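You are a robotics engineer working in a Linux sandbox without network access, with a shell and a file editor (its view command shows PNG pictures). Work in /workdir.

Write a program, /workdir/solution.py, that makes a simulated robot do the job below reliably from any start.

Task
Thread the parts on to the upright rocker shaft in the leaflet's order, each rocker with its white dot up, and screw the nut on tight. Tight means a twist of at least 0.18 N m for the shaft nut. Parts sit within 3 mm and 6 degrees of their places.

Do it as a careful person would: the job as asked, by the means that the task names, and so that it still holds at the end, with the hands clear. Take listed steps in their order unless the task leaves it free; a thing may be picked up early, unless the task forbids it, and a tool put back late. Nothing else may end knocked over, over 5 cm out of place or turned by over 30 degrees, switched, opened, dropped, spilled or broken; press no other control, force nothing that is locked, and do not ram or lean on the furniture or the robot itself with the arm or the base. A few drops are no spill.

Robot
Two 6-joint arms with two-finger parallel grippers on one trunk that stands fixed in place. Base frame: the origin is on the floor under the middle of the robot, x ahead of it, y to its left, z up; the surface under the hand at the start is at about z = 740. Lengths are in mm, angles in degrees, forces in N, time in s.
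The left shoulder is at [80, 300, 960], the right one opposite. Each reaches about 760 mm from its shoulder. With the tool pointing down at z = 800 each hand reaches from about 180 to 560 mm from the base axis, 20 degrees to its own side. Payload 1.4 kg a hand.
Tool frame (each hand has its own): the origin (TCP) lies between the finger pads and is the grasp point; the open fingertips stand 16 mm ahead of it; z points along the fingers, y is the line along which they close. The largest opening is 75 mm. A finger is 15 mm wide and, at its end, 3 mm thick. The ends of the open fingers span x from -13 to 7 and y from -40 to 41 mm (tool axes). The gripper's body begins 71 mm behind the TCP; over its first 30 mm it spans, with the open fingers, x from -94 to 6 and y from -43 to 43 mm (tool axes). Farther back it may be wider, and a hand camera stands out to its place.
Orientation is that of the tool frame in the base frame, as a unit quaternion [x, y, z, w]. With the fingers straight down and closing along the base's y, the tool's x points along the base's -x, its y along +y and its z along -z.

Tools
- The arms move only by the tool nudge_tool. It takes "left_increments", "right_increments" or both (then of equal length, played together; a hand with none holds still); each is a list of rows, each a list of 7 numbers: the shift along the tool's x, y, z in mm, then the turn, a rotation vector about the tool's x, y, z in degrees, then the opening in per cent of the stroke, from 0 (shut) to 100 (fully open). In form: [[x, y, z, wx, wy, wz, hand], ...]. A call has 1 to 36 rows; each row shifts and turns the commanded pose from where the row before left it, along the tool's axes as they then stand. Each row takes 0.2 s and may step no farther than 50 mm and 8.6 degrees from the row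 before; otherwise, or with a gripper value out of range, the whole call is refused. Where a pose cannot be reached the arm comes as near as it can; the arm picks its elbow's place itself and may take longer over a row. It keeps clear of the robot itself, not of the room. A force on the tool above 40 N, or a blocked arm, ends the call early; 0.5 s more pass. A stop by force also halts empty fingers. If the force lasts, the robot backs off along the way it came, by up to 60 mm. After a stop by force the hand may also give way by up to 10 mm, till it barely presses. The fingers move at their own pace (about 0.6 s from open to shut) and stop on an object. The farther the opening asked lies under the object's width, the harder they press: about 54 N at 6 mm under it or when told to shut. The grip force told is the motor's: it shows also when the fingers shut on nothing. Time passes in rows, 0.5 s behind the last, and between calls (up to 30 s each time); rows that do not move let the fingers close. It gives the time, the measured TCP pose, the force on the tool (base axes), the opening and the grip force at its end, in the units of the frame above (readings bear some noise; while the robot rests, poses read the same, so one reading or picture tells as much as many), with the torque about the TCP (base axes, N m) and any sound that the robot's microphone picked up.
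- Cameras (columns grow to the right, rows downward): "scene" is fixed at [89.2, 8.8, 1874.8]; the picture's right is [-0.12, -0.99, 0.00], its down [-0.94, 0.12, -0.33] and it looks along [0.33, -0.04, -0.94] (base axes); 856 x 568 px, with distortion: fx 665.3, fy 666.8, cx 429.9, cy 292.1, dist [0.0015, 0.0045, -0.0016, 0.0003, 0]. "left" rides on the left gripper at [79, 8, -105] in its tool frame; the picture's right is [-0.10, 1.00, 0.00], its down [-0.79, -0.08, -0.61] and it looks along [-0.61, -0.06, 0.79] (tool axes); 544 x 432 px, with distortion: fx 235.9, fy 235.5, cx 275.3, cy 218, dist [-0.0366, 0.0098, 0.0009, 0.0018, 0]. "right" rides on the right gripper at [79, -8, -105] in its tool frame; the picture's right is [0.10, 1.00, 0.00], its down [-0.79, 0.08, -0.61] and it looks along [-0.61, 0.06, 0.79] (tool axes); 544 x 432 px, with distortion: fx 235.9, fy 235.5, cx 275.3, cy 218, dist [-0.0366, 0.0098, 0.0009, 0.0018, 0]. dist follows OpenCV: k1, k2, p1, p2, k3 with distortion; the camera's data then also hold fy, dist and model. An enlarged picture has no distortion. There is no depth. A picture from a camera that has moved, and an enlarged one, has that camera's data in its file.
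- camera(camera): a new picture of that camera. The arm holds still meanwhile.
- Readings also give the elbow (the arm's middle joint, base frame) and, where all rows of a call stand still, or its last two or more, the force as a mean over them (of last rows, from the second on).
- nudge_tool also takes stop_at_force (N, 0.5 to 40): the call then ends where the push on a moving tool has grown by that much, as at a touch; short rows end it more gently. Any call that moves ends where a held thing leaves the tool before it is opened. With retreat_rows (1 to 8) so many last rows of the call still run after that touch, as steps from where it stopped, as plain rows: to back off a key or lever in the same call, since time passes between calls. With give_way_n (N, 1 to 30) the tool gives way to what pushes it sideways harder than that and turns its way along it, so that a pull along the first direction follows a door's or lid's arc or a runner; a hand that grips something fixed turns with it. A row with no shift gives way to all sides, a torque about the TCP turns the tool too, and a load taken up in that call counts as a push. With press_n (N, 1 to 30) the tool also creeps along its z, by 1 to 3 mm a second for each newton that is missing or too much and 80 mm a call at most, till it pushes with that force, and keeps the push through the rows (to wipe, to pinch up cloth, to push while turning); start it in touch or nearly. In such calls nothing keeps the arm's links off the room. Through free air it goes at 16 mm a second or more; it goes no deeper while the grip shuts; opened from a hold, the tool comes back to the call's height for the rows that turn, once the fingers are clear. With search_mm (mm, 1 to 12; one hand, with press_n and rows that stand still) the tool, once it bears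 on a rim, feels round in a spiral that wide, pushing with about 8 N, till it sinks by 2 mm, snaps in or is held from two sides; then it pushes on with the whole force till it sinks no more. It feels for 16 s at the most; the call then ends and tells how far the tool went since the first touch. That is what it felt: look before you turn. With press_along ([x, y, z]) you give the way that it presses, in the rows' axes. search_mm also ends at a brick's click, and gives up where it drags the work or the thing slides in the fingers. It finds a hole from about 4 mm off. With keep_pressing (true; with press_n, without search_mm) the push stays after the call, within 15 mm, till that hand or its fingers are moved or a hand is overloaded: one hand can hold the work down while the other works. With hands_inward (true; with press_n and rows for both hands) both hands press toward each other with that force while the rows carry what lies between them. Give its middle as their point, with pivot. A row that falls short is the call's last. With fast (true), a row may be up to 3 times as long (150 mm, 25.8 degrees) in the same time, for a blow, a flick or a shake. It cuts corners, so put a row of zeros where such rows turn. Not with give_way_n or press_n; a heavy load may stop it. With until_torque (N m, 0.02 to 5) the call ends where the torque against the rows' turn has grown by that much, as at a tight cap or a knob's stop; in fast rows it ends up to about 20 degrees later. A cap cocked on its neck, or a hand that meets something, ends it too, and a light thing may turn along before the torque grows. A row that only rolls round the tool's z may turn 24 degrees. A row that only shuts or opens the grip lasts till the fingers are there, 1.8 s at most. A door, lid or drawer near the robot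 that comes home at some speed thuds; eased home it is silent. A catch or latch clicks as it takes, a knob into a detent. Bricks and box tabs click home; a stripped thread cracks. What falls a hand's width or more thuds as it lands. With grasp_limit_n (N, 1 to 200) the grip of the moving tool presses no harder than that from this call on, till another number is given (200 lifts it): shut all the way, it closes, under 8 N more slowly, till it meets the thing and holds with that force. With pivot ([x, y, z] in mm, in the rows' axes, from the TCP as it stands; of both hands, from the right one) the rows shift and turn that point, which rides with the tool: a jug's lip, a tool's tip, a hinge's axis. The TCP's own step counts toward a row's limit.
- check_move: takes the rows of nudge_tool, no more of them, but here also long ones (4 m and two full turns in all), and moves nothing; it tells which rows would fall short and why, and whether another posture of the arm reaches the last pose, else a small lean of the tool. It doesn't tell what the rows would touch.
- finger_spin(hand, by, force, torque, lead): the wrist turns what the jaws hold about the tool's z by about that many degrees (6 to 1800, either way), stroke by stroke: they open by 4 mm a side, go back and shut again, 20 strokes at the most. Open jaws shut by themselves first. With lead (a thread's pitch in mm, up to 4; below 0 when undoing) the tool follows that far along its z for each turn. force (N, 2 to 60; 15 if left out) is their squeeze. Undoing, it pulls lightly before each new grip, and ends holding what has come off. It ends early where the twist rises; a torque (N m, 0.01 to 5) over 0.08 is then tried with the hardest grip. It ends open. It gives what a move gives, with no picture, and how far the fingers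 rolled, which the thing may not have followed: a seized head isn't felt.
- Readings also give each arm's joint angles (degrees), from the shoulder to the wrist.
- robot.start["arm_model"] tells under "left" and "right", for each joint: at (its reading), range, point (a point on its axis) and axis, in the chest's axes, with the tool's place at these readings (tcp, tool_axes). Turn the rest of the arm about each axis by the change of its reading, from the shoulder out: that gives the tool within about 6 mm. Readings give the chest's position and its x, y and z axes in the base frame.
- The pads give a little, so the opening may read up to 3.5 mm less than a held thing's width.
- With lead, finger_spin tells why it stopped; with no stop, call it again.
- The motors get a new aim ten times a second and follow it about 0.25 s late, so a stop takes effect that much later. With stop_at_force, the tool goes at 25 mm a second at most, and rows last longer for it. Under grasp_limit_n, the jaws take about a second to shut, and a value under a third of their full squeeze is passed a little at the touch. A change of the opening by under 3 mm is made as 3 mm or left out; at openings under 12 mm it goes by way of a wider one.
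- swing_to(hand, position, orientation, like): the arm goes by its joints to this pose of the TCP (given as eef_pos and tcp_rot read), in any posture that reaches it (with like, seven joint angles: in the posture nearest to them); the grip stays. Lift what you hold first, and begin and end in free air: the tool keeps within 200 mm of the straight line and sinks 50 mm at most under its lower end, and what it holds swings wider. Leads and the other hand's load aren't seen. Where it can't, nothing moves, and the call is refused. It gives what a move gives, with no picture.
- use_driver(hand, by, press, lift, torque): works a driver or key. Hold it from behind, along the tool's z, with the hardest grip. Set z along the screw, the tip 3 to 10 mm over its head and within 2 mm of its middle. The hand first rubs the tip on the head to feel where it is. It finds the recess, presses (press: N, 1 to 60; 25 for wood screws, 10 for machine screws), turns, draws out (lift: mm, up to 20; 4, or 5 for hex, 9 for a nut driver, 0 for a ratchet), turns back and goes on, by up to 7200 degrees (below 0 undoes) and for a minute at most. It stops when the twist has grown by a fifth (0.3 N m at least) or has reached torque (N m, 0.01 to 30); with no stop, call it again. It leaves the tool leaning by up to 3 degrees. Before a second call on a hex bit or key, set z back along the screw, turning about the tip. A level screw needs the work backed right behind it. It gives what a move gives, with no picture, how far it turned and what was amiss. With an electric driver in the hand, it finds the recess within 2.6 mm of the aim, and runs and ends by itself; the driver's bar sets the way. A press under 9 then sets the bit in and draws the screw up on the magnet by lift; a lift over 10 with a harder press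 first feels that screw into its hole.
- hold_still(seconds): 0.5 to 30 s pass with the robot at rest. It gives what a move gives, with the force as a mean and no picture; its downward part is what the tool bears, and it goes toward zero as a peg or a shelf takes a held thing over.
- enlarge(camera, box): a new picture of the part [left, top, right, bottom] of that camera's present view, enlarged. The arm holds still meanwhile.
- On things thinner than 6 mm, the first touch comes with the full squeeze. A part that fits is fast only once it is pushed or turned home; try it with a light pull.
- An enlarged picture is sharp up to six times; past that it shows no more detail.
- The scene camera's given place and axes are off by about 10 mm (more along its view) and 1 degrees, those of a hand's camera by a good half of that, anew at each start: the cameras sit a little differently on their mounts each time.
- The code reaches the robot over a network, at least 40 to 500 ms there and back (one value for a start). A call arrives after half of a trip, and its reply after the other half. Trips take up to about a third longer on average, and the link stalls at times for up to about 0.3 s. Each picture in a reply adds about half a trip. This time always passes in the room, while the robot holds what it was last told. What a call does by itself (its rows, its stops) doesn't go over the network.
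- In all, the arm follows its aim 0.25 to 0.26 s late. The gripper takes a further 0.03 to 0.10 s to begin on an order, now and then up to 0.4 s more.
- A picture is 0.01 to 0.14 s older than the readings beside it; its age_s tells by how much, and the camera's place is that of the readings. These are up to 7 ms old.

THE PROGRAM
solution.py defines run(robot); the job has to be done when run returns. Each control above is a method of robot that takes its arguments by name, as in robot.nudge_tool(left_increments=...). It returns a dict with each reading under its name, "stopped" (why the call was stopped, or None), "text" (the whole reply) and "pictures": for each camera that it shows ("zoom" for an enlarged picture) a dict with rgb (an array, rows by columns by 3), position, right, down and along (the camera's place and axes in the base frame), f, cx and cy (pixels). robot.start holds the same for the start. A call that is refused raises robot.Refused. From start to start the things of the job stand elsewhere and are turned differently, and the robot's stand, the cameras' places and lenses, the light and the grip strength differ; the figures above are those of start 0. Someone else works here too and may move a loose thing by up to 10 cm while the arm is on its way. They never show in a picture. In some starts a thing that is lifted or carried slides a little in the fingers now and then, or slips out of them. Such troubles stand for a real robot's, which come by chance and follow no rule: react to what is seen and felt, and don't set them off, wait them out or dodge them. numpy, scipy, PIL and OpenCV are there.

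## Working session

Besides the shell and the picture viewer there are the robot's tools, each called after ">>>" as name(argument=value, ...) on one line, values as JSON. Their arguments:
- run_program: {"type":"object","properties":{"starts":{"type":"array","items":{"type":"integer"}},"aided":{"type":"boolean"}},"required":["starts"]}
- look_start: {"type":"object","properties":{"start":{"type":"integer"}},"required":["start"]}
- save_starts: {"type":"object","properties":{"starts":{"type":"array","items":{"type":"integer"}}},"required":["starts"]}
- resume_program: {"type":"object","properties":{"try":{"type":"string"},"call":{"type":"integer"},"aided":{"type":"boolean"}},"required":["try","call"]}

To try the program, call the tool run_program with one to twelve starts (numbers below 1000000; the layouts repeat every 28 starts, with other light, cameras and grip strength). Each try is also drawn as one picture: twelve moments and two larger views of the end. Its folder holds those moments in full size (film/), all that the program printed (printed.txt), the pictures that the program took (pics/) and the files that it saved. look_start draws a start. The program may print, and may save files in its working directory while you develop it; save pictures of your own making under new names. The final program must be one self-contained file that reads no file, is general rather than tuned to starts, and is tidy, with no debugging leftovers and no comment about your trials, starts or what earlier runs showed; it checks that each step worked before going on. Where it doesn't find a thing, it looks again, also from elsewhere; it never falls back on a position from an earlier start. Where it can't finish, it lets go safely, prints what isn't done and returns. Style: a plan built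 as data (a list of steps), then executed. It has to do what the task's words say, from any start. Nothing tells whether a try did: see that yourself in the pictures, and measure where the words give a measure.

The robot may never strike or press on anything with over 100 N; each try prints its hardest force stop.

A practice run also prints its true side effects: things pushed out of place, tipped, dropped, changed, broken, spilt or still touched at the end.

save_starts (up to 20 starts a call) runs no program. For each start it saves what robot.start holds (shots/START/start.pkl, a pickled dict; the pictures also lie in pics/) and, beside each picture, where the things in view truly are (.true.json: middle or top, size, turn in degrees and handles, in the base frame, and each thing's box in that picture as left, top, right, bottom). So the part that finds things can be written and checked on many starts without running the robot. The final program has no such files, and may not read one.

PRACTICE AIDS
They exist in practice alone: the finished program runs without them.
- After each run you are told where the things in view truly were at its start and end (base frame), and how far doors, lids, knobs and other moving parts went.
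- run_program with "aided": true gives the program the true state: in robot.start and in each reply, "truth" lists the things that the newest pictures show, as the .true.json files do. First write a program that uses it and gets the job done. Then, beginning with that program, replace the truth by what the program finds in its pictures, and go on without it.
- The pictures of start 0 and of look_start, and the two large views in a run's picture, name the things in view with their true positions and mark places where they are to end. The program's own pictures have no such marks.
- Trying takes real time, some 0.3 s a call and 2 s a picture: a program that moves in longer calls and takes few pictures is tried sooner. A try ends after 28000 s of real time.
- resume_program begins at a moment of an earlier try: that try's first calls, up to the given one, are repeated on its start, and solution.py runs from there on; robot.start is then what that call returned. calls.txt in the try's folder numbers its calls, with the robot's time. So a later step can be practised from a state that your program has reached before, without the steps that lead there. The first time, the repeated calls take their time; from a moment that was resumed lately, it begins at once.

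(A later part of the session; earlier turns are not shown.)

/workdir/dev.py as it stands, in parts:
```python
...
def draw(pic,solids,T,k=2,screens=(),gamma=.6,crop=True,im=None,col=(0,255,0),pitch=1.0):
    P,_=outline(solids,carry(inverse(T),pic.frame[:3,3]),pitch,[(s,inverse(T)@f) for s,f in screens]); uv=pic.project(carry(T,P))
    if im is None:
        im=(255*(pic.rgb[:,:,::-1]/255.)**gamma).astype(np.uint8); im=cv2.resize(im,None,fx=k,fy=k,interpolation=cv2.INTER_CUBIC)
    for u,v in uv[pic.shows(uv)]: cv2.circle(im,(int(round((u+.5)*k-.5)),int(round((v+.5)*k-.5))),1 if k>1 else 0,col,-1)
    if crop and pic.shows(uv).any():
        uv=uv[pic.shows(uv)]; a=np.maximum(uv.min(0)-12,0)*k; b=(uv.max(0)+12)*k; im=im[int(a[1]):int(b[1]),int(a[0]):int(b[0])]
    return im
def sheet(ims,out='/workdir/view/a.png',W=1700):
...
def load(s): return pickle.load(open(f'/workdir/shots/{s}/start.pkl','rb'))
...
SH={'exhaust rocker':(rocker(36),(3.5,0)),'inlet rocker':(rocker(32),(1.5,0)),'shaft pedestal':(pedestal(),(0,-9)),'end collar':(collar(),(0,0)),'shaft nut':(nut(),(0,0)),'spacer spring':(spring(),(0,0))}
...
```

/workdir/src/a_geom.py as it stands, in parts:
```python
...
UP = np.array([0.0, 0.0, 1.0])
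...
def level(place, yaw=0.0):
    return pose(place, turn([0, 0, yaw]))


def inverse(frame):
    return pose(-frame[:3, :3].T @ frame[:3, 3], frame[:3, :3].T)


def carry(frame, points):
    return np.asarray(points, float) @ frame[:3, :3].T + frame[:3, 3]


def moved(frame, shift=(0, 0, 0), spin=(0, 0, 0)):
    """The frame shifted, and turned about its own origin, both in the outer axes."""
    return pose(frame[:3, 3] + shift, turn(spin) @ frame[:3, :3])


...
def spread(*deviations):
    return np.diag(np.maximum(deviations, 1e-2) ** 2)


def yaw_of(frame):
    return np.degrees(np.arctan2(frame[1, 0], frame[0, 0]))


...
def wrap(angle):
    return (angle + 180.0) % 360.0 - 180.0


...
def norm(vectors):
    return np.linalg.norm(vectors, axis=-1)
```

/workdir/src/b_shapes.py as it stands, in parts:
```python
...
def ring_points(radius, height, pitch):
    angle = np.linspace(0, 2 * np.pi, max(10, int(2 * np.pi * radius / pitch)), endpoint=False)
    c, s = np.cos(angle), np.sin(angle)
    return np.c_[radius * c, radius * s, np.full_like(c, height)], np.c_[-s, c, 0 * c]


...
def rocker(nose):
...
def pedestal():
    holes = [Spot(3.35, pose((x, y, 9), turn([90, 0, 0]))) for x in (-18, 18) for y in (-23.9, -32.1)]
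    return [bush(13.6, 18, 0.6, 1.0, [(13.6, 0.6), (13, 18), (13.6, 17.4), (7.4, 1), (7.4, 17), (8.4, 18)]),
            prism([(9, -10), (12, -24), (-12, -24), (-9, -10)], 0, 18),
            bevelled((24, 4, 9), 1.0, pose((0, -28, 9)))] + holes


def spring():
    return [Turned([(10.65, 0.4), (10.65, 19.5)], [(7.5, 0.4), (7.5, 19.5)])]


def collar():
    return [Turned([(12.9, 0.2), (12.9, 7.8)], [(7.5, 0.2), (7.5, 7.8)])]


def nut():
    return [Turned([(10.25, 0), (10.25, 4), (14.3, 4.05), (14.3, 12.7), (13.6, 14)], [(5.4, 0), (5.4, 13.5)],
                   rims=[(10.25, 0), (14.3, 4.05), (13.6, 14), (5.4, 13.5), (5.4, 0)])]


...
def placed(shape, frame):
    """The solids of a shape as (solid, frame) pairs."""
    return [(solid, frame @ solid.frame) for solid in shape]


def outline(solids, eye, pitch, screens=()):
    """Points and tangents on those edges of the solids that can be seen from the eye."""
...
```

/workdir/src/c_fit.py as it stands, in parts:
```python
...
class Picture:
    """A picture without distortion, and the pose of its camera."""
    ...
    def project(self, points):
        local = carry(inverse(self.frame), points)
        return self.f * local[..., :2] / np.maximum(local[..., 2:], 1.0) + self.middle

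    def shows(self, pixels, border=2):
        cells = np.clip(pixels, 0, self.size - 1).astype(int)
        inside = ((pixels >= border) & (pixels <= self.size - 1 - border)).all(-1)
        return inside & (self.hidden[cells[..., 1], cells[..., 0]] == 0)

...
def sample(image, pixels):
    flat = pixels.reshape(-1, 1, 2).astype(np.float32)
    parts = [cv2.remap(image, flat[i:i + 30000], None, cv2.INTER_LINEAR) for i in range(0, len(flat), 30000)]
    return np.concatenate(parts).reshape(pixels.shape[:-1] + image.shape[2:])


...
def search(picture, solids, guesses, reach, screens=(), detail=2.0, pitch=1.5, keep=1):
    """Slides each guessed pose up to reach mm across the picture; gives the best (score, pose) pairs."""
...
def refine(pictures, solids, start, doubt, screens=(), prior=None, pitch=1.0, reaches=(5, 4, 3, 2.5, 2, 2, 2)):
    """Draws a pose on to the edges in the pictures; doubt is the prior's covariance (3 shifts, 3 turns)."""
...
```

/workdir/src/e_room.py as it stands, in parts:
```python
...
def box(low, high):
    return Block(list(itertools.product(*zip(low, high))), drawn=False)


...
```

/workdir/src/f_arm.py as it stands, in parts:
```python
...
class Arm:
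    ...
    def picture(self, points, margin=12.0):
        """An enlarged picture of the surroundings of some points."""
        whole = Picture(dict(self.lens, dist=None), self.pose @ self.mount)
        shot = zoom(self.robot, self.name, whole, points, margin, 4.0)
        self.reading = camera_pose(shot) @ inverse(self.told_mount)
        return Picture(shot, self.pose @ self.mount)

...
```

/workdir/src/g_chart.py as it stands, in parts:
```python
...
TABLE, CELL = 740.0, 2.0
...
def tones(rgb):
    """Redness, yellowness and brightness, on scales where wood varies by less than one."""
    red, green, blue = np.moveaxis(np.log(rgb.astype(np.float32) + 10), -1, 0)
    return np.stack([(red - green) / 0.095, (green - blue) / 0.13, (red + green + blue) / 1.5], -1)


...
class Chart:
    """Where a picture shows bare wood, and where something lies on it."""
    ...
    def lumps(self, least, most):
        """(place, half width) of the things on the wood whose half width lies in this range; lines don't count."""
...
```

>>> run_program(starts=[21,5,41,51], aided=true)

```text
start 21: the program ran to its end; ended at 26 s after 23 calls; force stops 0; side effects: none; picture: runs/017_start21/film.png
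truly, at the start (base frame, mm): inlet rocker middle [280.0, -168.0, 747.0], turned 158.0 degrees; shaft pedestal middle [276.0, 186.0, 749.0], turned 129.0 degrees; exhaust rocker middle [523.0, -23.0, 747.0], turned 136.0 degrees; spacer spring middle [308.0, 23.0, 750.0], turned 31.0 degrees; inlet rocker middle [437.0, 257.0, 747.0], turned -144.0 degrees; shaft pedestal middle [586.0, -179.0, 749.0], turned -103.0 degrees; exhaust rocker middle [378.0, -72.0, 747.0], turned -22.0 degrees; spacer spring middle [522.0, -201.0, 750.0], turned -28.0 degrees; inlet rocker middle [446.0, 160.0, 747.0], turned -84.0 degrees; shaft pedestal middle [544.0, 239.0, 749.0], turned 44.0 degrees; exhaust rocker middle [546.0, 58.0, 747.0], turned -177.0 degrees; end collar middle [320.0, 82.0, 744.0], turned -105.0 degrees; shaft nut middle [479.0, -113.0, 747.0], turned 102.0 degrees; new nozzle middle [435.0, -330.0, 767.0], turned 90.0 degrees; new spacer middle [345.0, -330.0, 746.0], turned 90.0 degrees; rusty spacer middle [535.0, -330.0, 746.0], turned 90.0 degrees
truly, at the end (base frame, mm): inlet rocker middle [280.0, -168.0, 747.0], turned 158.0 degrees; shaft pedestal middle [276.0, 186.0, 749.0], turned 129.0 degrees; exhaust rocker middle [523.0, -23.0, 747.0], turned 136.0 degrees; spacer spring middle [308.0, 23.0, 750.0], turned 31.0 degrees; inlet rocker middle [437.0, 257.0, 747.0], turned -144.0 degrees; shaft pedestal middle [586.0, -179.0, 749.0], turned -103.0 degrees; exhaust rocker middle [378.0, -72.0, 747.0], turned -22.0 degrees; spacer spring middle [522.0, -201.0, 750.0], turned -28.0 degrees; inlet rocker middle [446.0, 160.0, 747.0], turned -84.0 degrees; shaft pedestal middle [544.0, 239.0, 749.0], turned 44.0 degrees; exhaust rocker middle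 [546.0, 58.0, 747.0], turned -177.0 degrees; end collar middle [320.0, 82.0, 744.0], turned -105.0 degrees; shaft nut middle [479.0, -113.0, 747.0], turned 102.0 degrees; new spacer middle [345.0, -330.0, 746.0], turned 90.0 degrees; right spares cupboard door middle [479.0, 688.0, 920.0], turned to 0.0 degrees (shut 0.0, open 105.0); new nozzle middle [435.0, -330.0, 767.0], turned 90.0 degrees
truly, parts that move: right spares cupboard door turns from 0 (shut) to 105 (open) degrees: 0 at the start, 0 to 0 on the way, 0 at the end
[-1.44 -0.97 -3.1  -0.5   0.05 -0.08] 15.771541035233454
[ 1.16 -0.63 -0.5   0.24  0.11  0.22] 15.771541035233454

start 5: the program ran to its end; ended at 26 s after 23 calls; force stops 0; side effects: none; picture: runs/017_start5/film.png
truly, at the start (base frame, mm): inlet rocker middle [507.0, 150.0, 747.0], turned -83.0 degrees; shaft pedestal middle [441.0, 193.0, 749.0], turned -119.0 degrees; exhaust rocker middle [558.0, -87.0, 747.0], turned 44.0 degrees; spacer spring middle [378.0, -4.0, 750.0], turned 160.0 degrees; inlet rocker middle [642.0, 117.0, 747.0], turned -8.0 degrees; shaft pedestal middle [491.0, -233.0, 749.0], turned 111.0 degrees; exhaust rocker middle [449.0, -42.0, 747.0], turned 154.0 degrees; spacer spring middle [726.0, 169.0, 750.0], turned 118.0 degrees; inlet rocker middle [674.0, -20.0, 747.0], turned 87.0 degrees; shaft pedestal middle [545.0, 280.0, 749.0], turned 27.0 degrees; exhaust rocker middle [447.0, -142.0, 747.0], turned 148.0 degrees; end collar middle [424.0, -249.0, 744.0], turned 153.0 degrees; shaft nut middle [454.0, 100.0, 747.0], turned -24.0 degrees; new spacer middle [495.0, -330.0, 746.0], turned 90.0 degrees; new nozzle middle [585.0, -330.0, 767.0], turned 90.0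 degrees; rusty spacer middle [685.0, -330.0, 746.0], turned 90.0 degrees
truly, at the end (base frame, mm): inlet rocker middle [507.0, 150.0, 747.0], turned -83.0 degrees; shaft pedestal middle [441.0, 193.0, 749.0], turned -119.0 degrees; exhaust rocker middle [558.0, -87.0, 747.0], turned 44.0 degrees; spacer spring middle [378.0, -4.0, 750.0], turned 160.0 degrees; inlet rocker middle [642.0, 117.0, 747.0], turned -8.0 degrees; shaft pedestal middle [491.0, -233.0, 749.0], turned 111.0 degrees; exhaust rocker middle [449.0, -42.0, 747.0], turned 154.0 degrees; spacer spring middle [726.0, 169.0, 750.0], turned 118.0 degrees; inlet rocker middle [674.0, -20.0, 747.0], turned 87.0 degrees; shaft pedestal middle [545.0, 280.0, 749.0], turned 27.0 degrees; exhaust rocker middle [447.0, -142.0, 747.0], turned 148.0 degrees; end collar middle [424.0, -249.0, 744.0], turned 153.0 degrees; shaft nut middle [454.0, 100.0, 747.0], turned -24.0 degrees
[-0.84 -3.57 -1.9  -0.41  0.08  0.09] 15.771541035233454
[-0.84  1.07 -2.3   0.69  0.02 -0.25] 15.771541035233454

start 41: the program ran to its end; ended at 14 s after 23 calls; force stops 0; side effects: none; picture: runs/017_start41/film.png
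truly, at the start (base frame, mm): inlet rocker middle [316.0, 102.0, 747.0], turned 129.0 degrees; shaft pedestal middle [602.0, 298.0, 749.0], turned 81.0 degrees; exhaust rocker middle [400.0, -164.0, 747.0], turned -88.0 degrees; spacer spring middle [355.0, -11.0, 750.0], turned -56.0 degrees; inlet rocker middle [372.0, 235.0, 747.0], turned -57.0 degrees; shaft pedestal middle [486.0, 241.0, 749.0], turned 29.0 degrees; exhaust rocker middle [296.0, -185.0, 747.0], turned -167.0 degrees; spacer spring middle [272.0, 196.0, 750.0], turned -153.0 degrees; inlet rocker middle [583.0, 70.0, 747.0], turned -38.0 degrees; shaft pedestal middle [479.0, 317.0, 749.0], turned 105.0 degrees; exhaust rocker middle [549.0, -12.0, 747.0], turned 140.0 degrees; end collar middle [617.0, -83.0, 744.0], turned -93.0 degrees; shaft nut middle [338.0, -63.0, 747.0], turned -178.0 degrees; new nozzle middle [435.0, -280.0, 767.0], turned 90.0 degrees; new spacer middle [345.0, -280.0, 746.0], turned 90.0 degrees; rusty spacer middle [535.0, -280.0, 746.0], turned 90.0 degrees
truly, at the end (base frame, mm): inlet rocker middle [316.0, 102.0, 747.0], turned 129.0 degrees; shaft pedestal middle [602.0, 298.0, 749.0], turned 81.0 degrees; exhaust rocker middle [400.0, -164.0, 747.0], turned -88.0 degrees; spacer spring middle [355.0, -11.0, 750.0], turned -56.0 degrees; inlet rocker middle [372.0, 235.0, 747.0], turned -57.0 degrees; shaft pedestal middle [486.0, 241.0, 749.0], turned 29.0 degrees; exhaust rocker middle [296.0, -185.0, 747.0], turned -167.0 degrees; spacer spring middle [272.0, 196.0, 750.0], turned -153.0 degrees; inlet rocker middle [583.0, 70.0, 747.0], turned -38.0 degrees; shaft pedestal middle [479.0, 317.0, 749.0], turned 105.0 degrees; exhaust rocker middle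 [549.0, -12.0, 747.0], turned 140.0 degrees; end collar middle [617.0, -83.0, 744.0], turned -93.0 degrees; shaft nut middle [338.0, -63.0, 747.0], turned -178.0 degrees; new spacer middle [345.0, -280.0, 746.0], turned 90.0 degrees; right spares cupboard door middle [479.0, 738.0, 920.0], turned to 0.0 degrees (shut 0.0, open 105.0); scrap tray middle [405.0, -700.0, 755.0], turned -90.0 degrees
truly, parts that move: right spares cupboard door turns from 0 (shut) to 105 (open) degrees: 0 at the start, 0 to 0 on the way, 0 at the end
[-3.04 -5.47 -1.5  -0.58  0.22  0.46] 15.771541035233454
[ 2.66  0.77 -2.1   0.16  0.06  0.48] 15.771541035233454

start 51: the program ran to its end; ended at 21 s after 20 calls; force stops 0; side effects: none; picture: runs/017_start51/film.png
truly, at the start (base frame, mm): inlet rocker middle [606.0, -245.0, 747.0], turned 95.0 degrees; shaft pedestal middle [452.0, -129.0, 749.0], turned -173.0 degrees; exhaust rocker middle [399.0, -235.0, 747.0], turned 30.0 degrees; spacer spring middle [686.0, -309.0, 750.0], turned 41.0 degrees; inlet rocker middle [333.0, -420.0, 747.0], turned 125.0 degrees; shaft pedestal middle [383.0, -583.0, 749.0], turned 11.0 degrees; exhaust rocker middle [240.0, -320.0, 747.0], turned 174.0 degrees; spacer spring middle [439.0, -430.0, 750.0], turned -47.0 degrees; inlet rocker middle [592.0, -360.0, 747.0], turned -115.0 degrees; shaft pedestal middle [410.0, -486.0, 749.0], turned -33.0 degrees; exhaust rocker middle [250.0, -533.0, 747.0], turned 148.0 degrees; end collar middle [271.0, -206.0, 744.0], turned -177.0 degrees; shaft nut middle [291.0, -474.0, 747.0], turned -56.0 degrees; new nozzle middle [145.0, -612.0, 767.0], turned 45.0 degrees; rusty spacer middle [216.0, -682.0, 746.0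], turned 45.0 degrees; sooty nozzle middle [166.0, -746.0, 767.0], turned 45.0 degrees
truly, at the end (base frame, mm): inlet rocker middle [606.0, -245.0, 747.0], turned 95.0 degrees; shaft pedestal middle [452.0, -129.0, 749.0], turned -173.0 degrees; exhaust rocker middle [399.0, -235.0, 747.0], turned 30.0 degrees; spacer spring middle [686.0, -309.0, 750.0], turned 41.0 degrees; inlet rocker middle [333.0, -420.0, 747.0], turned 125.0 degrees; shaft pedestal middle [383.0, -583.0, 749.0], turned 11.0 degrees; exhaust rocker middle [240.0, -320.0, 747.0], turned 174.0 degrees; spacer spring middle [439.0, -430.0, 750.0], turned -47.0 degrees; inlet rocker middle [592.0, -360.0, 747.0], turned -115.0 degrees; shaft pedestal middle [410.0, -486.0, 749.0], turned -33.0 degrees; exhaust rocker middle [250.0, -533.0, 747.0], turned 148.0 degrees; end collar middle [271.0, -206.0, 744.0], turned -177.0 degrees; shaft nut middle [291.0, -474.0, 747.0], turned -56.0 degrees; new nozzle middle [145.0, -612.0, 767.0], turned 45.0 degrees; new spacer middle [81.0, -548.0, 746.0], turned 45.0 degrees; rusty spacer middle [216.0, -682.0, 746.0], turned 45.0 degrees
[-0.14  2.13  1.    0.55 -0.16 -0.41] 15.771541035233454
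[-0.64  1.17  0.    0.12 -0.13 -0.07] 15.771541035233454
```

```bash
cd /workdir && cat > t21.py <<'E'
from dev import *
FLAT=spread(20,20,0,0,0,20)
K={n:placed(SH[n][0],np.eye(4)) for n in SH}
def ident(pic,place):
    out=[]
    for n,S in K.items():
        yaws=range(0,360,10) if n[-3:] in('ker','tal') else [0]
        st=search(pic,S,[level(place,y) for y in yaws],24,detail=1.0,pitch=2.5,keep=2)
        f=max((refine([pic],S,s,FLAT,pitch=1.2) for _,s in st),key=lambda f:f.quality)
        cnt=len(outline(S,carry(inverse(f.frame),pic.frame[:3,3]),1.2)[0]); out.append((n,f,cnt,st[0][0]))
    return out
def paint(pic,f,n):
    P={'inlet rocker':[(-14,3,12),(-14,-3,12),(-18,0,12),(25,0,12)],'exhaust rocker':[(-14,3,12),(-14,-3,12),(-18,0,12),(27,0,12)],'shaft pedestal':[(0,-17,18),(5,-22,18),(-5,-22,18),(0,-28,18)]}.get(n)
    if P is None: P=ring_points(*{'end collar':(10.2,8),'shaft nut':(10,14),'spacer spring':(9,19.5)}[n],5)[0]
    c=np.median(tones(sample(pic.rgb,pic.project(carry(f.frame,P)))),0); w=np.median(tones(sample(pic.rgb,pic.project(carry(f.frame,ring_points(48,0,5)[0])))),0); return c-w,c
ims=[]
for s in map(int,sys.argv[1:]):
    whole,Z,T=pickle.load(open(f'runs/017_start{s}/survey.pkl','rb')); W=Picture(whole); ch=Chart(W); Z=[Picture(z) for z in Z]
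    for p,g in ch.lumps(7,22):
        zs=[z for z in Z if z.f>3500 and z.shows(z.project(p+ring_points(50,0,30)[0])).all()]
        if not zs: continue
        t0=time.time(); o=ident(zs[0],p); t=min(T,key=lambda t:norm(np.array(t['centre'][:2])-p[:2]))
        b=max(o,key=lambda r:(r[1].quality-.42)*r[2])
        print(s,t['name'][:14].ljust(14) if norm(np.array(t['centre'][:2])-p[:2])<50 else '-'*14,round(g),' '.join(f'{r[0][:2]}{r[0][-1]} {r[1].quality:.2f}/{r[3]:.2f}' for r in o),'=>',b[0],b[2],*paint(zs[0],b[1],b[0]),round(wrap(yaw_of(b[1].frame)-t['yaw'])),round(time.time()-t0,1))
        ims.append(draw(zs[0],K[b[0]],b[1].frame,k=1,gamma=.8,pitch=1.5))
sheet(ims)
E
python3 t21.py 21 5
```

```text
21 -------------- 18 exr 0.22/0.24 inr 0.20/0.24 shl 0.21/0.32 enr 0.27/0.42 sht 0.27/0.43 spg 0.16/0.34 => shaft nut 151 [ 1.14  5.16 -0.77] [3.01 7.5  9.94] -91 0.7
21 shaft nut      14 exr 0.12/0.27 inr 0.15/0.26 shl 0.24/0.35 enr 0.30/0.86 sht 0.83/0.90 spg 0.28/0.49 => shaft nut 160 [-0.36  3.5  -0.26] [ 0.    5.58 10.67] -102 0.7
21 exhaust rocker 14 exr 0.60/0.59 inr 0.57/0.58 shl 0.29/0.41 enr 0.65/0.78 sht 0.36/0.60 spg 0.55/0.81 => exhaust rocker 546 [ 5.41 -1.24 -0.57] [ 6.57  0.93 10.25] 1 0.7
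21 inlet rocker   13 exr 0.31/0.55 inr 0.51/0.64 shl 0.30/0.42 enr 0.52/0.77 sht 0.44/0.56 spg 0.44/0.83 => inlet rocker 527 [-2.86 -2.56  0.33] [-0.95 -0.43 11.02] -179 0.5
21 shaft pedestal 13 exr 0.20/0.42 inr 0.23/0.39 shl 0.53/0.62 enr 0.36/0.78 sht 0.31/0.51 spg 0.35/0.65 => shaft pedestal 637 [-2.12 -1.93  0.56] [ 0.02  0.37 11.12] -2 0.6
21 exhaust rocker 13 exr 0.76/0.64 inr 0.43/0.62 shl 0.30/0.41 enr 0.47/0.76 sht 0.35/0.61 spg 0.55/0.80 => exhaust rocker 579 [ 5.85 -1.3  -0.63] [ 7.28  0.95 10.15] 0 0.7
21 shaft pedestal 13 exr 0.23/0.42 inr 0.23/0.43 shl 0.57/0.69 enr 0.50/0.88 sht 0.34/0.66 spg 0.51/0.77 => shaft pedestal 652 [-1.91 -2.2   0.46] [ 0.    0.   11.16] 0 0.5
21 inlet rocker   13 exr 0.51/0.59 inr 0.41/0.64 shl 0.31/0.47 enr 0.36/0.83 sht 0.36/0.63 spg 0.53/0.83 => exhaust rocker 522 [-4.68 -4.76 -0.26] [-2.66 -2.48 10.42] -179 0.7
21 inlet rocker   13 exr 0.36/0.58 inr 0.43/0.64 shl 0.29/0.39 enr 0.44/0.79 sht 0.37/0.58 spg 0.49/0.87 => spacer spring 173 [-2.2  -3.13 -0.16] [-0.41 -0.95 10.56] 84 0.5
21 shaft pedestal 13 exr 0.19/0.36 inr 0.19/0.36 shl 0.60/0.70 enr 0.42/0.75 sht 0.35/0.46 spg 0.30/0.62 => shaft pedestal 661 [-1.58 -2.24  0.4 ] [ 0.    0.   11.16] 0 0.6
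21 shaft pedestal 11 exr 0.21/0.36 inr 0.21/0.37 shl 0.57/0.69 enr 0.45/0.74 sht 0.35/0.46 spg 0.30/0.60 => shaft pedestal 660 [-1.58 -2.22  0.4 ] [ 0.    0.   11.16] 0 0.5
21 -------------- 11 exr 0.16/0.30 inr 0.17/0.31 shl 0.15/0.35 enr 0.22/0.73 sht 0.32/0.79 spg 0.31/0.54 => shaft nut 153 [ 3.39  0.1  -0.83] [4.47 2.38 9.98] -91 0.7
21 spacer spring  11 exr 0.27/0.42 inr 0.25/0.44 shl 0.26/0.40 enr 0.35/0.77 sht 0.43/0.75 spg 0.88/0.91 => spacer spring 169 [-6.6   1.41 -0.43] [-5.87  3.57 10.45] 22 0.7
21 -------------- 11 exr 0.21/0.32 inr 0.21/0.32 shl 0.15/0.31 enr 0.30/0.51 sht 0.26/0.58 spg 0.39/0.60 => spacer spring 168 [-0.48 -1.85 -1.64] [0.74 0.48 9.15] -90 0.8
21 new spacer     11 exr 0.15/0.33 inr 0.12/0.33 shl 0.16/0.35 enr 0.30/0.71 sht 0.35/0.68 spg 0.26/0.63 => shaft nut 156 [-1.05 -2.17  0.31] [ 0.04  0.01 11.15] -90 0.7
21 exhaust rocker 11 exr 0.77/0.55 inr 0.51/0.57 shl 0.30/0.41 enr 0.63/0.75 sht 0.36/0.55 spg 0.50/0.88 => exhaust rocker 558 [ 1.51 -1.52 -0.06] [ 2.88  0.59 10.74] 0 0.5
21 spacer spring  10 exr 0.23/0.41 inr 0.25/0.41 shl 0.21/0.36 enr 0.41/0.82 sht 0.31/0.71 spg 0.44/0.87 => spacer spring 173 [-3.24 -0.01 -0.08] [-1.77  2.01 10.71] -41 0.5
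21 end collar     9 exr 0.30/0.42 inr 0.31/0.42 shl 0.30/0.46 enr 0.94/0.91 sht 0.49/0.90 spg 0.40/0.87 => end collar 174 [-0.92 -1.72 -0.02] [ 0.53  0.35 10.74] 114 0.4
21 new nozzle     9 exr 0.15/0.28 inr 0.17/0.28 shl 0.18/0.33 enr 0.21/0.49 sht 0.33/0.45 spg 0.40/0.57 => spacer spring 171 [-0.42 -1.33 -0.31] [ 0.8   0.86 10.5 ] -82 0.6
21 inlet rocker   9 exr 0.63/0.58 inr 0.66/0.66 shl 0.32/0.44 enr 0.53/0.78 sht 0.45/0.60 spg 0.58/0.82 => inlet rocker 537 [-3.06 -2.56  0.32] [-1.14 -0.43 11.  ] 0 0.5
5 shaft pedestal 21 exr 0.27/0.42 inr 0.27/0.43 shl 0.69/0.63 enr 0.57/0.84 sht 0.29/0.62 spg 0.35/0.70 => shaft pedestal 646 [-1.6  -1.82  0.86] [ 0.86  0.33 10.51] 0 0.6
5 -------------- 19 exr 0.24/0.23 inr 0.21/0.24 shl 0.26/0.28 enr 0.28/0.44 sht 0.27/0.47 spg 0.25/0.39 => shaft nut 148 [ 1.15  5.12 -0.8 ] [3.78 7.5  8.7 ] -111 0.8
5 inlet rocker   15 exr 0.75/0.61 inr 0.74/0.63 shl 0.28/0.33 enr 0.46/0.63 sht 0.27/0.52 spg 0.44/0.70 => exhaust rocker 524 [-6.06 -5.43 -0.46] [-3.56 -3.14  9.23] 0 0.7
5 shaft nut      14 exr 0.18/0.33 inr 0.17/0.32 shl 0.28/0.41 enr 0.31/0.93 sht 0.78/0.87 spg 0.24/0.61 => shaft nut 158 [0.32 4.76 0.14] [2.89 7.   9.63] 29 0.6
5 inlet rocker   14 exr 0.75/0.65 inr 0.79/0.70 shl 0.30/0.36 enr 0.36/0.72 sht 0.35/0.55 spg 0.40/0.69 => inlet rocker 514 [-6.69 -5.57 -0.43] [-4.04 -3.22  9.07] -1 0.8
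5 shaft pedestal 13 exr 0.24/0.38 inr 0.23/0.39 shl 0.66/0.69 enr 0.56/0.74 sht 0.28/0.46 spg 0.31/0.68 => shaft pedestal 660 [-1.84 -1.95  0.71] [ 0.85  0.31 10.1 ] -1 0.6
5 inlet rocker   13 exr 0.66/0.56 inr 0.77/0.63 shl 0.28/0.37 enr 0.45/0.71 sht 0.39/0.54 spg 0.51/0.77 => inlet rocker 505 [-5.85 -5.19 -0.23] [-3.25 -2.97  9.19] -1 0.7
5 shaft pedestal 13 exr 0.27/0.35 inr 0.27/0.36 shl 0.74/0.66 enr 0.38/0.64 sht 0.23/0.40 spg 0.40/0.56 => shaft pedestal 657 [-1.79 -2.04  0.65] [0.94 0.29 9.81] 0 0.8
5 exhaust rocker 13 exr 0.68/0.64 inr 0.64/0.58 shl 0.29/0.34 enr 0.33/0.76 sht 0.49/0.59 spg 0.57/0.76 => exhaust rocker 529 [ 6.8  -1.31 -0.45] [9.28 0.86 9.21] -1 0.6
5 exhaust rocker 13 exr 0.63/0.59 inr 0.44/0.58 shl 0.29/0.41 enr 0.37/0.77 sht 0.41/0.58 spg 0.49/0.83 => exhaust rocker 545 [ 5.58 -1.47 -0.06] [8.11 0.62 9.44] -1 0.6
5 exhaust rocker 13 exr 0.76/0.61 inr 0.55/0.59 shl 0.33/0.39 enr 0.46/0.80 sht 0.36/0.57 spg 0.46/0.82 => exhaust rocker 546 [ 5.3  -1.56  0.01] [7.81 0.52 9.53] 0 0.5
5 end collar     12 exr 0.35/0.43 inr 0.35/0.43 shl 0.26/0.42 enr 0.92/0.89 sht 0.50/0.82 spg 0.47/0.77 => end collar 173 [-1.37 -1.87 -0.39] [1.08 0.28 9.18] -152 0.6
5 spacer spring  12 exr 0.28/0.38 inr 0.27/0.37 shl 0.21/0.30 enr 0.47/0.61 sht 0.41/0.57 spg 0.98/0.91 => spacer spring 167 [-10.8    2.11  -0.82] [-8.1   4.64  8.69] -112 0.7
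5 -------------- 11 exr 0.22/0.28 inr 0.22/0.28 shl 0.20/0.33 enr 0.27/0.46 sht 0.31/0.56 spg 0.42/0.64 => spacer spring 166 [-1.33 -1.9  -1.82] [1.24 0.5  7.84] -110 0.7
5 spacer spring  11 exr 0.25/0.40 inr 0.31/0.40 shl 0.38/0.40 enr 0.57/0.77 sht 0.41/0.70 spg 0.64/0.84 => spacer spring 171 [-5.52  0.39  0.25] [-3.05  2.48  9.58] -170 0.5
5 -------------- 11 exr 0.22/0.27 inr 0.22/0.28 shl 0.20/0.31 enr 0.47/0.64 sht 0.38/0.74 spg 0.25/0.48 => end collar 169 [ 2.57 -0.12 -0.89] [5.11 2.26 8.8 ] -112 0.7
5 -------------- 11 exr 0.14/0.32 inr 0.14/0.33 shl 0.19/0.31 enr 0.29/0.68 sht 0.46/0.64 spg 0.26/0.62 => shaft nut 155 [-1.52 -1.76  0.7 ] [ 0.95  0.43 10.42] -111 0.6
5 inlet rocker   10 exr 0.72/0.64 inr 0.78/0.69 shl 0.30/0.36 enr 0.30/0.71 sht 0.33/0.54 spg 0.37/0.70 => inlet rocker 514 [-6.7  -5.63 -0.43] [-4.04 -3.26  9.07] -1 0.6
5 -------------- 9 exr 0.20/0.19 inr 0.19/0.20 shl 0.20/0.24 enr 0.31/0.37 sht 0.28/0.42 spg 0.36/0.41 => spacer spring 168 [-1.01 -1.47 -0.41] [1.48 0.79 9.3 ] -111 0.7
```

View /workdir/view/a.png

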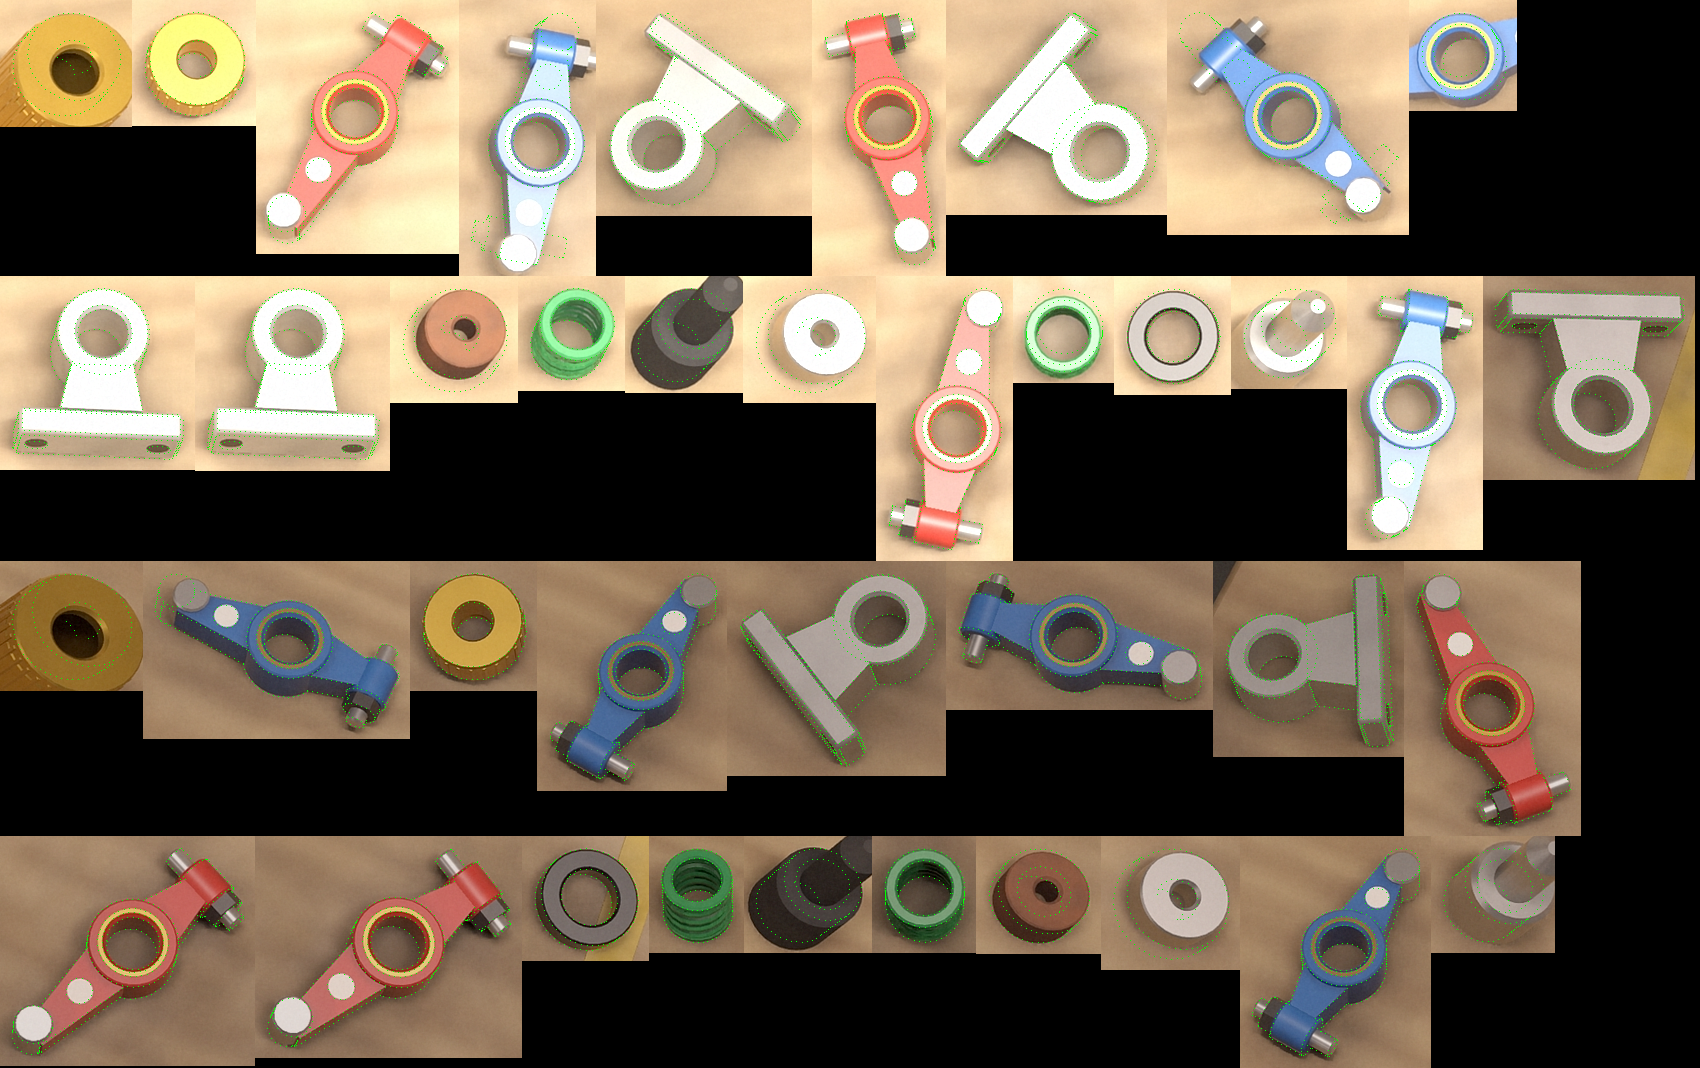

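```bash
cd /workdir && cat > src/h_kinds.py <<'E'


# ---------------------------------------------------------------- the parts

class Kind:
    """A kind of part.

    height and width are its hub's; low is how high over its foot the fingertips take it. slants are the headings,
    from its own x, from which the fingers fit round the hub (None: any). balls cover it. Its paint, at the points
    named, differs from wood in redness and yellowness by amounts within tint.
    """

    def __init__(self, name, shape, height, width, low, slants, balls, paint, tint):
        self.name, self.height, self.width, self.low, self.slants = name, height, width, low, slants
        self.solids = placed(shape, np.eye(4))
        self.balls = np.array([(0, 0, height / 2, width / 2 + 2)] + balls, float)
        self.paint, self.tint = np.array(paint, float), np.array(tint, float)
        lows, highs = self.balls[:, :2] - self.balls[:, 3:], self.balls[:, :2] + self.balls[:, 3:]
        self.hull = box((*lows.min(0), 0), (*highs.max(0), height))

    def balls_at(self, frame):
        return np.c_[carry(frame, self.balls[:, :3]), self.balls[:, 3]]

    def coloured_right(self, picture, frame):
        wood = frame[:3, 3] * [1, 1, 0] + TABLE * UP + ring_points(48, 0, 5)[0]
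        paint, wood = (np.median(tones(sample(picture.rgb, picture.project(points))), 0)[:2]
                       for points in (carry(frame, self.paint), wood))
        return ((paint - wood > self.tint[:, 0]) & (paint - wood < self.tint[:, 1])).all()


def rocker_kind(name, nose, tint):
    return Kind(name, rocker(nose), 14, 25, 4, [a + b for a in (0, 180) for b in range(-24, 25, 8)],
                [(18, 0, 7, 9), (nose, 0, 7, 9), (-25, 6, 7, 9), (-25, -6, 7, 9)],
                [(-14, 3, 12), (-14, -3, 12), (-18, 0, 12), (-17, 3, 12), (-17, -3, 12)], tint)


GREY = [(-3.4, 0.2), (-3.2, -0.7)]
INLET = rocker_kind("blue inlet rocker", 32, [(-20, -1.4), (-20, -1.8)])
EXHAUST = rocker_kind("red exhaust rocker", 36, [(0.2, 20), (-4, 0.5)])
PEDESTAL = Kind("pedestal", pedestal(), 18, 27.2, 6, [a + b for a in (90, -90) for b in range(-24, 25, 8)],
                [(x, -26, 9, 11) for x in (-17, 0, 17)], [(x, y, 18) for x in (-5, 0, 5) for y in (-17, -22)], GREY)
SPRING = Kind("spring", spring(), 20, 21.3, 8, None, [], ring_points(9, 19.5, 4)[0], [(-30, -1.8), (-1.4, 9)])
COLLAR = Kind("collar", collar(), 8, 25.8, 2, None, [], ring_points(10.2, 8, 4)[0], GREY)
NUT = Kind("nut", nut(), 14, 28.6, 5, None, [], ring_points(10, 14, 4)[0], [(-3, 3), (1.0, 20)])
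KINDS = [INLET, EXHAUST, PEDESTAL, SPRING, COLLAR, NUT]
Part = namedtuple("Part", "kind frame")


def best_fit(picture, solids, guesses, reach, doubt, screens=(), pitch=1.2):
    """Tries all the guesses roughly, and the likeliest ones closely."""
    fits = []
    for _, rough in search(picture, solids, guesses, reach, screens, 1.0, 2 * pitch, keep=4):
        turned = [moved(rough, spin=UP * angle) for angle in (-4, -2, 0, 2, 4)]
        (_, start), = search(picture, solids, turned, 2.5, screens, 4.0, 1.3 * pitch)
        fits.append(refine([picture], solids, start, doubt, screens, pitch=pitch))
    return max(fits, key=lambda fit: fit.quality)


def identify(picture, place, screens=()):
    """The part that lies near a place on the bench, or None."""
    found = [(0.0, None)]
    for kind in KINDS:
        guesses = [level(place, yaw) for yaw in (range(0, 360, 10) if kind.slants else [0])]
        fit = best_fit(picture, kind.solids, guesses, 25, spread(20, 20, 0, 0, 0, 20), screens)
        if kind.coloured_right(picture, fit.frame):
            merit = 3 * (fit.quality - 0.42) if kind.slants else fit.quality - (0.62 if kind is COLLAR else 0.5)
            found.append((merit, Part(kind, on_table(fit.frame, picture))))
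    return max(found, key=lambda pair: pair[0])[1]


def on_table(frame, picture):
    """The frame moved along the line of sight to the height of the bench, and made level."""
    sight = frame[:3, 3] - picture.frame[:3, 3]
    return level(frame[:3, 3] + sight * (TABLE - frame[2, 3]) / sight[2], yaw_of(frame))
E
cat > t21.py <<'E'
from dev import *
for s in map(int,sys.argv[1:]):
    whole,Z,T=pickle.load(open(f'runs/017_start{s}/survey.pkl','rb')); W=Picture(whole); ch=Chart(W); Z=[Picture(z) for z in Z]
    for p,g in ch.lumps(7,22):
        zs=[z for z in Z if z.f>3500 and z.shows(z.project(p+ring_points(50,0,30)[0])).all()]
        if not zs: continue
        t0=time.time(); t=min(T,key=lambda t:norm(np.array(t['centre'][:2])-p[:2])); o=[]
        for k in KINDS:
            f=best_fit(zs[0],k.solids,[level(p,y) for y in (range(0,360,10) if k.slants else [0])],25,spread(20,20,0,0,0,20)); o.append(f"{k.name[:3]} {f.quality:.2f}{'*' if k.coloured_right(zs[0],f.frame) else ' '}")
        r=identify(zs[0],p)
        print(s,t['name'][:14].ljust(14) if norm(np.array(t['centre'][:2])-p[:2])<50 else '-'*14,*o,'=>',r and r.kind.name[:8],r and r.kind.slants and round(wrap(yaw_of(r.frame)-t['yaw'])),round((time.time()-t0)/2,1))
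E
export OMP_NUM_THREADS=1; python3 t21.py 21 5 > o1.txt & python3 t21.py 41 51 > o2.txt; wait; cat o1.txt o2.txt
```

```text
21 -------------- blu 0.22  red 0.23  ped 0.25  spr 0.21  col 0.32  nut 0.24* => None None 0.9
21 shaft nut      blu 0.19  red 0.17  ped 0.24  spr 0.31  col 0.38  nut 0.84* => nut None 0.9
21 exhaust rocker blu 0.73  red 0.78* ped 0.31  spr 0.61  col 0.63  nut 0.40  => red exha 0 0.8
21 inlet rocker   blu 0.66* red 0.62  ped 0.29* spr 0.62  col 0.50* nut 0.37  => blue inl 0 0.7
21 shaft pedestal blu 0.21  red 0.23  ped 0.63* spr 0.36  col 0.44* nut 0.28  => pedestal 0 0.8
21 exhaust rocker blu 0.75  red 0.76* ped 0.33  spr 0.56  col 0.63  nut 0.40  => red exha 0 0.9
21 shaft pedestal blu 0.23* red 0.21  ped 0.57* spr 0.45  col 0.47* nut 0.39  => pedestal 0 0.8
21 inlet rocker   blu 0.69* red 0.64  ped 0.33  spr 0.57  col 0.52  nut 0.45  => blue inl -1 0.8
21 inlet rocker   blu 0.76* red 0.72  ped 0.30* spr 0.53  col 0.58  nut 0.37  => blue inl 0 0.7
21 shaft pedestal blu 0.20* red 0.21  ped 0.59* spr 0.36  col 0.44* nut 0.31  => pedestal 0 0.8
21 shaft pedestal blu 0.20* red 0.22  ped 0.57* spr 0.31  col 0.47* nut 0.34  => pedestal 0 0.8
21 -------------- blu 0.21  red 0.20  ped 0.17  spr 0.33  col 0.44  nut 0.33  => None None 0.8
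21 spacer spring  blu 0.30  red 0.29* ped 0.28  spr 0.88* col 0.49  nut 0.46  => spring None 0.9
21 -------------- blu 0.19  red 0.22* ped 0.19  spr 0.43  col 0.32* nut 0.38  => None None 1.0
21 new spacer     blu 0.15  red 0.17* ped 0.16  spr 0.22  col 0.47* nut 0.33  => None None 0.8
21 exhaust rocker blu 0.70  red 0.77* ped 0.32  spr 0.62  col 0.69  nut 0.47  => red exha 0 0.8
21 spacer spring  blu 0.23  red 0.23  ped 0.21  spr 0.71* col 0.40  nut 0.39  => spring None 0.7
21 end collar     blu 0.33  red 0.34* ped 0.31  spr 0.53  col 0.94* nut 0.50  => collar None 0.7
21 new nozzle     blu 0.20  red 0.20* ped 0.17  spr 0.39  col 0.30* nut 0.32  => None None 0.8
21 inlet rocker   blu 0.66* red 0.63  ped 0.31* spr 0.56  col 0.49* nut 0.43  => blue inl 0 0.7
5 shaft pedestal blu 0.27  red 0.28  ped 0.69* spr 0.34  col 0.56* nut 0.33  => pedestal 0 0.8
5 -------------- blu 0.25  red 0.24  ped 0.29  spr 0.24  col 0.34  nut 0.32* => None None 0.9
5 inlet rocker   blu 0.75* red 0.75  ped 0.30  spr 0.54  col 0.49  nut 0.33  => blue inl 0 0.9
5 shaft nut      blu 0.20  red 0.20  ped 0.29  spr 0.32  col 0.38  nut 0.75* => nut None 0.8
5 inlet rocker   blu 0.80* red 0.74  ped 0.33  spr 0.52  col 0.50  nut 0.38  => blue inl -1 1.0
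5 shaft pedestal blu 0.27  red 0.27  ped 0.65* spr 0.31  col 0.56* nut 0.28  => pedestal -1 0.9
5 inlet rocker   blu 0.78* red 0.74  ped 0.31* spr 0.52  col 0.54  nut 0.40  => blue inl -1 0.9
5 shaft pedestal blu 0.27  red 0.27  ped 0.73* spr 0.40  col 0.49* nut 0.29  => pedestal 0 1.0
5 exhaust rocker blu 0.70  red 0.76* ped 0.31  spr 0.57  col 0.58  nut 0.49  => red exha -1 0.8
5 exhaust rocker blu 0.68  red 0.74* ped 0.33  spr 0.58  col 0.53  nut 0.36  => red exha -1 0.8
5 exhaust rocker blu 0.68  red 0.76* ped 0.33  spr 0.57  col 0.47  nut 0.33  => red exha 0 0.7
5 end collar     blu 0.37  red 0.37  ped 0.33  spr 0.38  col 0.92* nut 0.52  => collar None 0.8
5 spacer spring  blu 0.31  red 0.31  ped 0.29  spr 0.97* col 0.45  nut 0.44  => spring None 0.8
5 -------------- blu 0.27  red 0.26  ped 0.24  spr 0.44  col 0.35* nut 0.38  => None None 0.9
5 spacer spring  blu 0.33  red 0.30  ped 0.38  spr 0.68* col 0.54  nut 0.46  => spring None 0.7
5 -------------- blu 0.22  red 0.23  ped 0.24  spr 0.32  col 0.46  nut 0.38  => None None 0.9
5 -------------- blu 0.17  red 0.17* ped 0.20  spr 0.32  col 0.41* nut 0.39  => None None 0.8
5 inlet rocker   blu 0.78* red 0.71  ped 0.29  spr 0.50  col 0.55  nut 0.31  => blue inl -1 0.9
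5 -------------- blu 0.24  red 0.22  ped 0.21  spr 0.36  col 0.32* nut 0.28  => None None 0.9
41 -------------- blu 0.30  red 0.27  ped 0.27  spr 0.28  col 0.39  nut 0.31* => None None 0.9
41 exhaust rocker blu 0.63  red 0.66* ped 0.32  spr 0.59  col 0.54  nut 0.36  => red exha 0 0.8
41 shaft nut      blu 0.20  red 0.22  ped 0.27  spr 0.31  col 0.37  nut 0.56* => nut None 0.7
41 shaft pedestal blu 0.27  red 0.28  ped 0.64* spr 0.32  col 0.57* nut 0.39  => pedestal 0 0.9
41 inlet rocker   blu 0.76* red 0.69  ped 0.31  spr 0.57  col 0.58  nut 0.39  => blue inl -1 0.8
41 inlet rocker   blu 0.75* red 0.70  ped 0.32  spr 0.54  col 0.46  nut 0.41  => blue inl 0 0.9
41 shaft pedestal blu 0.32  red 0.31  ped 0.51* spr 0.41  col 0.54* nut 0.29  => pedestal -2 0.9
41 exhaust rocker blu 0.70  red 0.76* ped 0.32  spr 0.54  col 0.58  nut 0.40  => red exha 0 0.9
41 shaft pedestal blu 0.29  red 0.27  ped 0.58* spr 0.41  col 0.61* nut 0.30  => pedestal -1 0.8
41 inlet rocker   blu 0.71* red 0.67  ped 0.33  spr 0.52  col 0.52  nut 0.47  => blue inl -1 0.7
41 exhaust rocker blu 0.67  red 0.73* ped 0.31  spr 0.62  col 0.54  nut 0.38  => red exha -1 0.8
41 shaft pedestal blu 0.28  red 0.27  ped 0.64* spr 0.41  col 0.57* nut 0.31  => pedestal -1 0.8
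41 spacer spring  blu 0.30  red 0.29* ped 0.26  spr 0.78* col 0.44  nut 0.35  => spring None 0.7
41 new spacer     blu 0.23  red 0.21* ped 0.23  spr 0.34  col 0.38* nut 0.38  => None None 0.9
41 spacer spring  blu 0.29  red 0.31  ped 0.29  spr 0.63* col 0.47  nut 0.39  => spring None 0.8
41 -------------- blu 0.28  red 0.26  ped 0.26  spr 0.49  col 0.49* nut 0.46  => None None 0.9
41 end collar     blu 0.37  red 0.36  ped 0.33  spr 0.46  col 0.91* nut 0.48  => collar None 0.8
41 -------------- blu 0.25  red 0.23* ped 0.23  spr 0.34  col 0.45  nut 0.46  => None None 0.9
41 exhaust rocker blu 0.25* red 0.23  ped 0.21  spr 0.21  col 0.17  nut 0.23  => None None 0.7
41 -------------- blu 0.28  red 0.27* ped 0.25  spr 0.44  col 0.44* nut 0.39  => None None 0.8
41 exhaust rocker blu 0.67  red 0.71* ped 0.35  spr 0.60  col 0.56  nut 0.51  => red exha 0 0.8
41 -------------- blu 0.17  red 0.17  ped 0.18  spr 0.15  col 0.20  nut 0.17  => None None 0.9
41 -------------- blu 0.19  red 0.18  ped 0.17  spr 0.17  col 0.20  nut 0.19  => None None 0.8
51 inlet rocker   blu 0.77* red 0.75  ped 0.34  spr 0.52  col 0.62  nut 0.34  => blue inl -1 0.9
51 exhaust rocker blu 0.77  red 0.88* ped 0.36  spr 0.49  col 0.69  nut 0.37  => red exha -2 0.9
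51 new spacer     blu 0.24  red 0.25  ped 0.27  spr 0.40  col 0.40* nut 0.45  => None None 1.0
51 exhaust rocker blu 0.73  red 0.84* ped 0.33* spr 0.54  col 0.55  nut 0.45  => red exha -1 0.8
51 inlet rocker   blu 0.79* red 0.77  ped 0.36  spr 0.45  col 0.58  nut 0.43  => blue inl -1 0.9
51 shaft nut      blu 0.29  red 0.27  ped 0.30  spr 0.38  col 0.39  nut 0.84* => nut None 0.9
51 shaft pedestal blu 0.28* red 0.28  ped 0.62* spr 0.35  col 0.45* nut 0.56  => pedestal -1 0.9
51 shaft pedestal blu 0.29  red 0.30* ped 0.65* spr 0.42  col 0.40* nut 0.47  => pedestal -1 0.8
51 inlet rocker   blu 0.79* red 0.76  ped 0.37  spr 0.53  col 0.64  nut 0.34  => blue inl -2 0.9
51 exhaust rocker blu 0.74  red 0.85* ped 0.33  spr 0.56  col 0.67  nut 0.45  => red exha -1 0.8
51 shaft pedestal blu 0.28* red 0.27  ped 0.71* spr 0.35  col 0.48* nut 0.56  => pedestal -1 0.9
51 shaft pedestal blu 0.27* red 0.28  ped 0.72* spr 0.42  col 0.55* nut 0.26  => pedestal -1 0.8
51 spacer spring  blu 0.36  red 0.37  ped 0.41  spr 0.95* col 0.61  nut 0.49  => spring None 0.9
51 shaft pedestal blu 0.35  red 0.37  ped 0.33  spr 0.97* col 0.50  nut 0.52  => spring None 0.9
51 end collar     blu 0.46  red 0.45  ped 0.43  spr 0.49  col 0.89* nut 0.56  => collar None 0.8
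51 rusty spacer   blu 0.26  red 0.25* ped 0.25  spr 0.35  col 0.45  nut 0.39  => None None 1.0
51 shaft pedestal blu 0.29* red 0.29  ped 0.74* spr 0.40  col 0.64* nut 0.28  => pedestal -1 0.8
51 -------------- blu 0.76* red 0.75  ped 0.37  spr 0.42  col 0.59  nut 0.46  => blue inl -151 0.8
51 new nozzle     blu 0.31  red 0.30  ped 0.28  spr 0.41  col 0.37* nut 0.43  => None None 1.0
```

```bash
cd /workdir && cat > t22.py <<'E'
from dev import *
for s,pts in ((21,[(173,485),(742,378)]),(23,[(568,253),(600,560)]),(0,[(135,515),(710,440)]),(41,[(135,390),(677,448)])):
    W=Picture(pickle.load(open(f'runs/016_start{s}/survey.pkl','rb'))[0])
    for z in (860,):
        out=[]
        for u,v in pts:
            r=W.frame[:3,:3]@np.r_[(np.array([u,v])-W.middle)/W.f,1]; out.append(W.frame[:3,3]+r*(z-W.frame[2,3])/r[2])
        print(s,W.frame[:3,3],out)
E
python3 t22.py; python3 -c "
import cv2;im=cv2.imread('/workdir/runs/014_start2/film.png');print(im.shape)"; ls runs/014_start2/film | head -20
```

```text
21 [ 193.8   44.7 1879. ] [array([160.79, 432.3 , 860.  ]), array([ 160.36, -425.49,  860.  ])]
23 [ 370.7  107.6 1919.1] [array([ 143.35, -431.54,  860.  ]), array([145.95,  19.55, 860.  ])]
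0 [  89.2    8.8 1874.8] [array([159.63, 429.87, 860.  ]), array([ 159.78, -423.57,  860.  ])]
41 [ 145.9  -29.4 1835.9] [array([169.27, 438.8 , 860.  ]), array([ 163.42, -410.03,  860.  ])]
(1000, 1280, 3)
00_0s.png
01_22s.png
02_39s.png
03_64s.png
04_91s.png
05_111s.png
06_139s.png
07_166s.png
08_216s.png
09_270s.png
10_320s.png
11_396s.png
```

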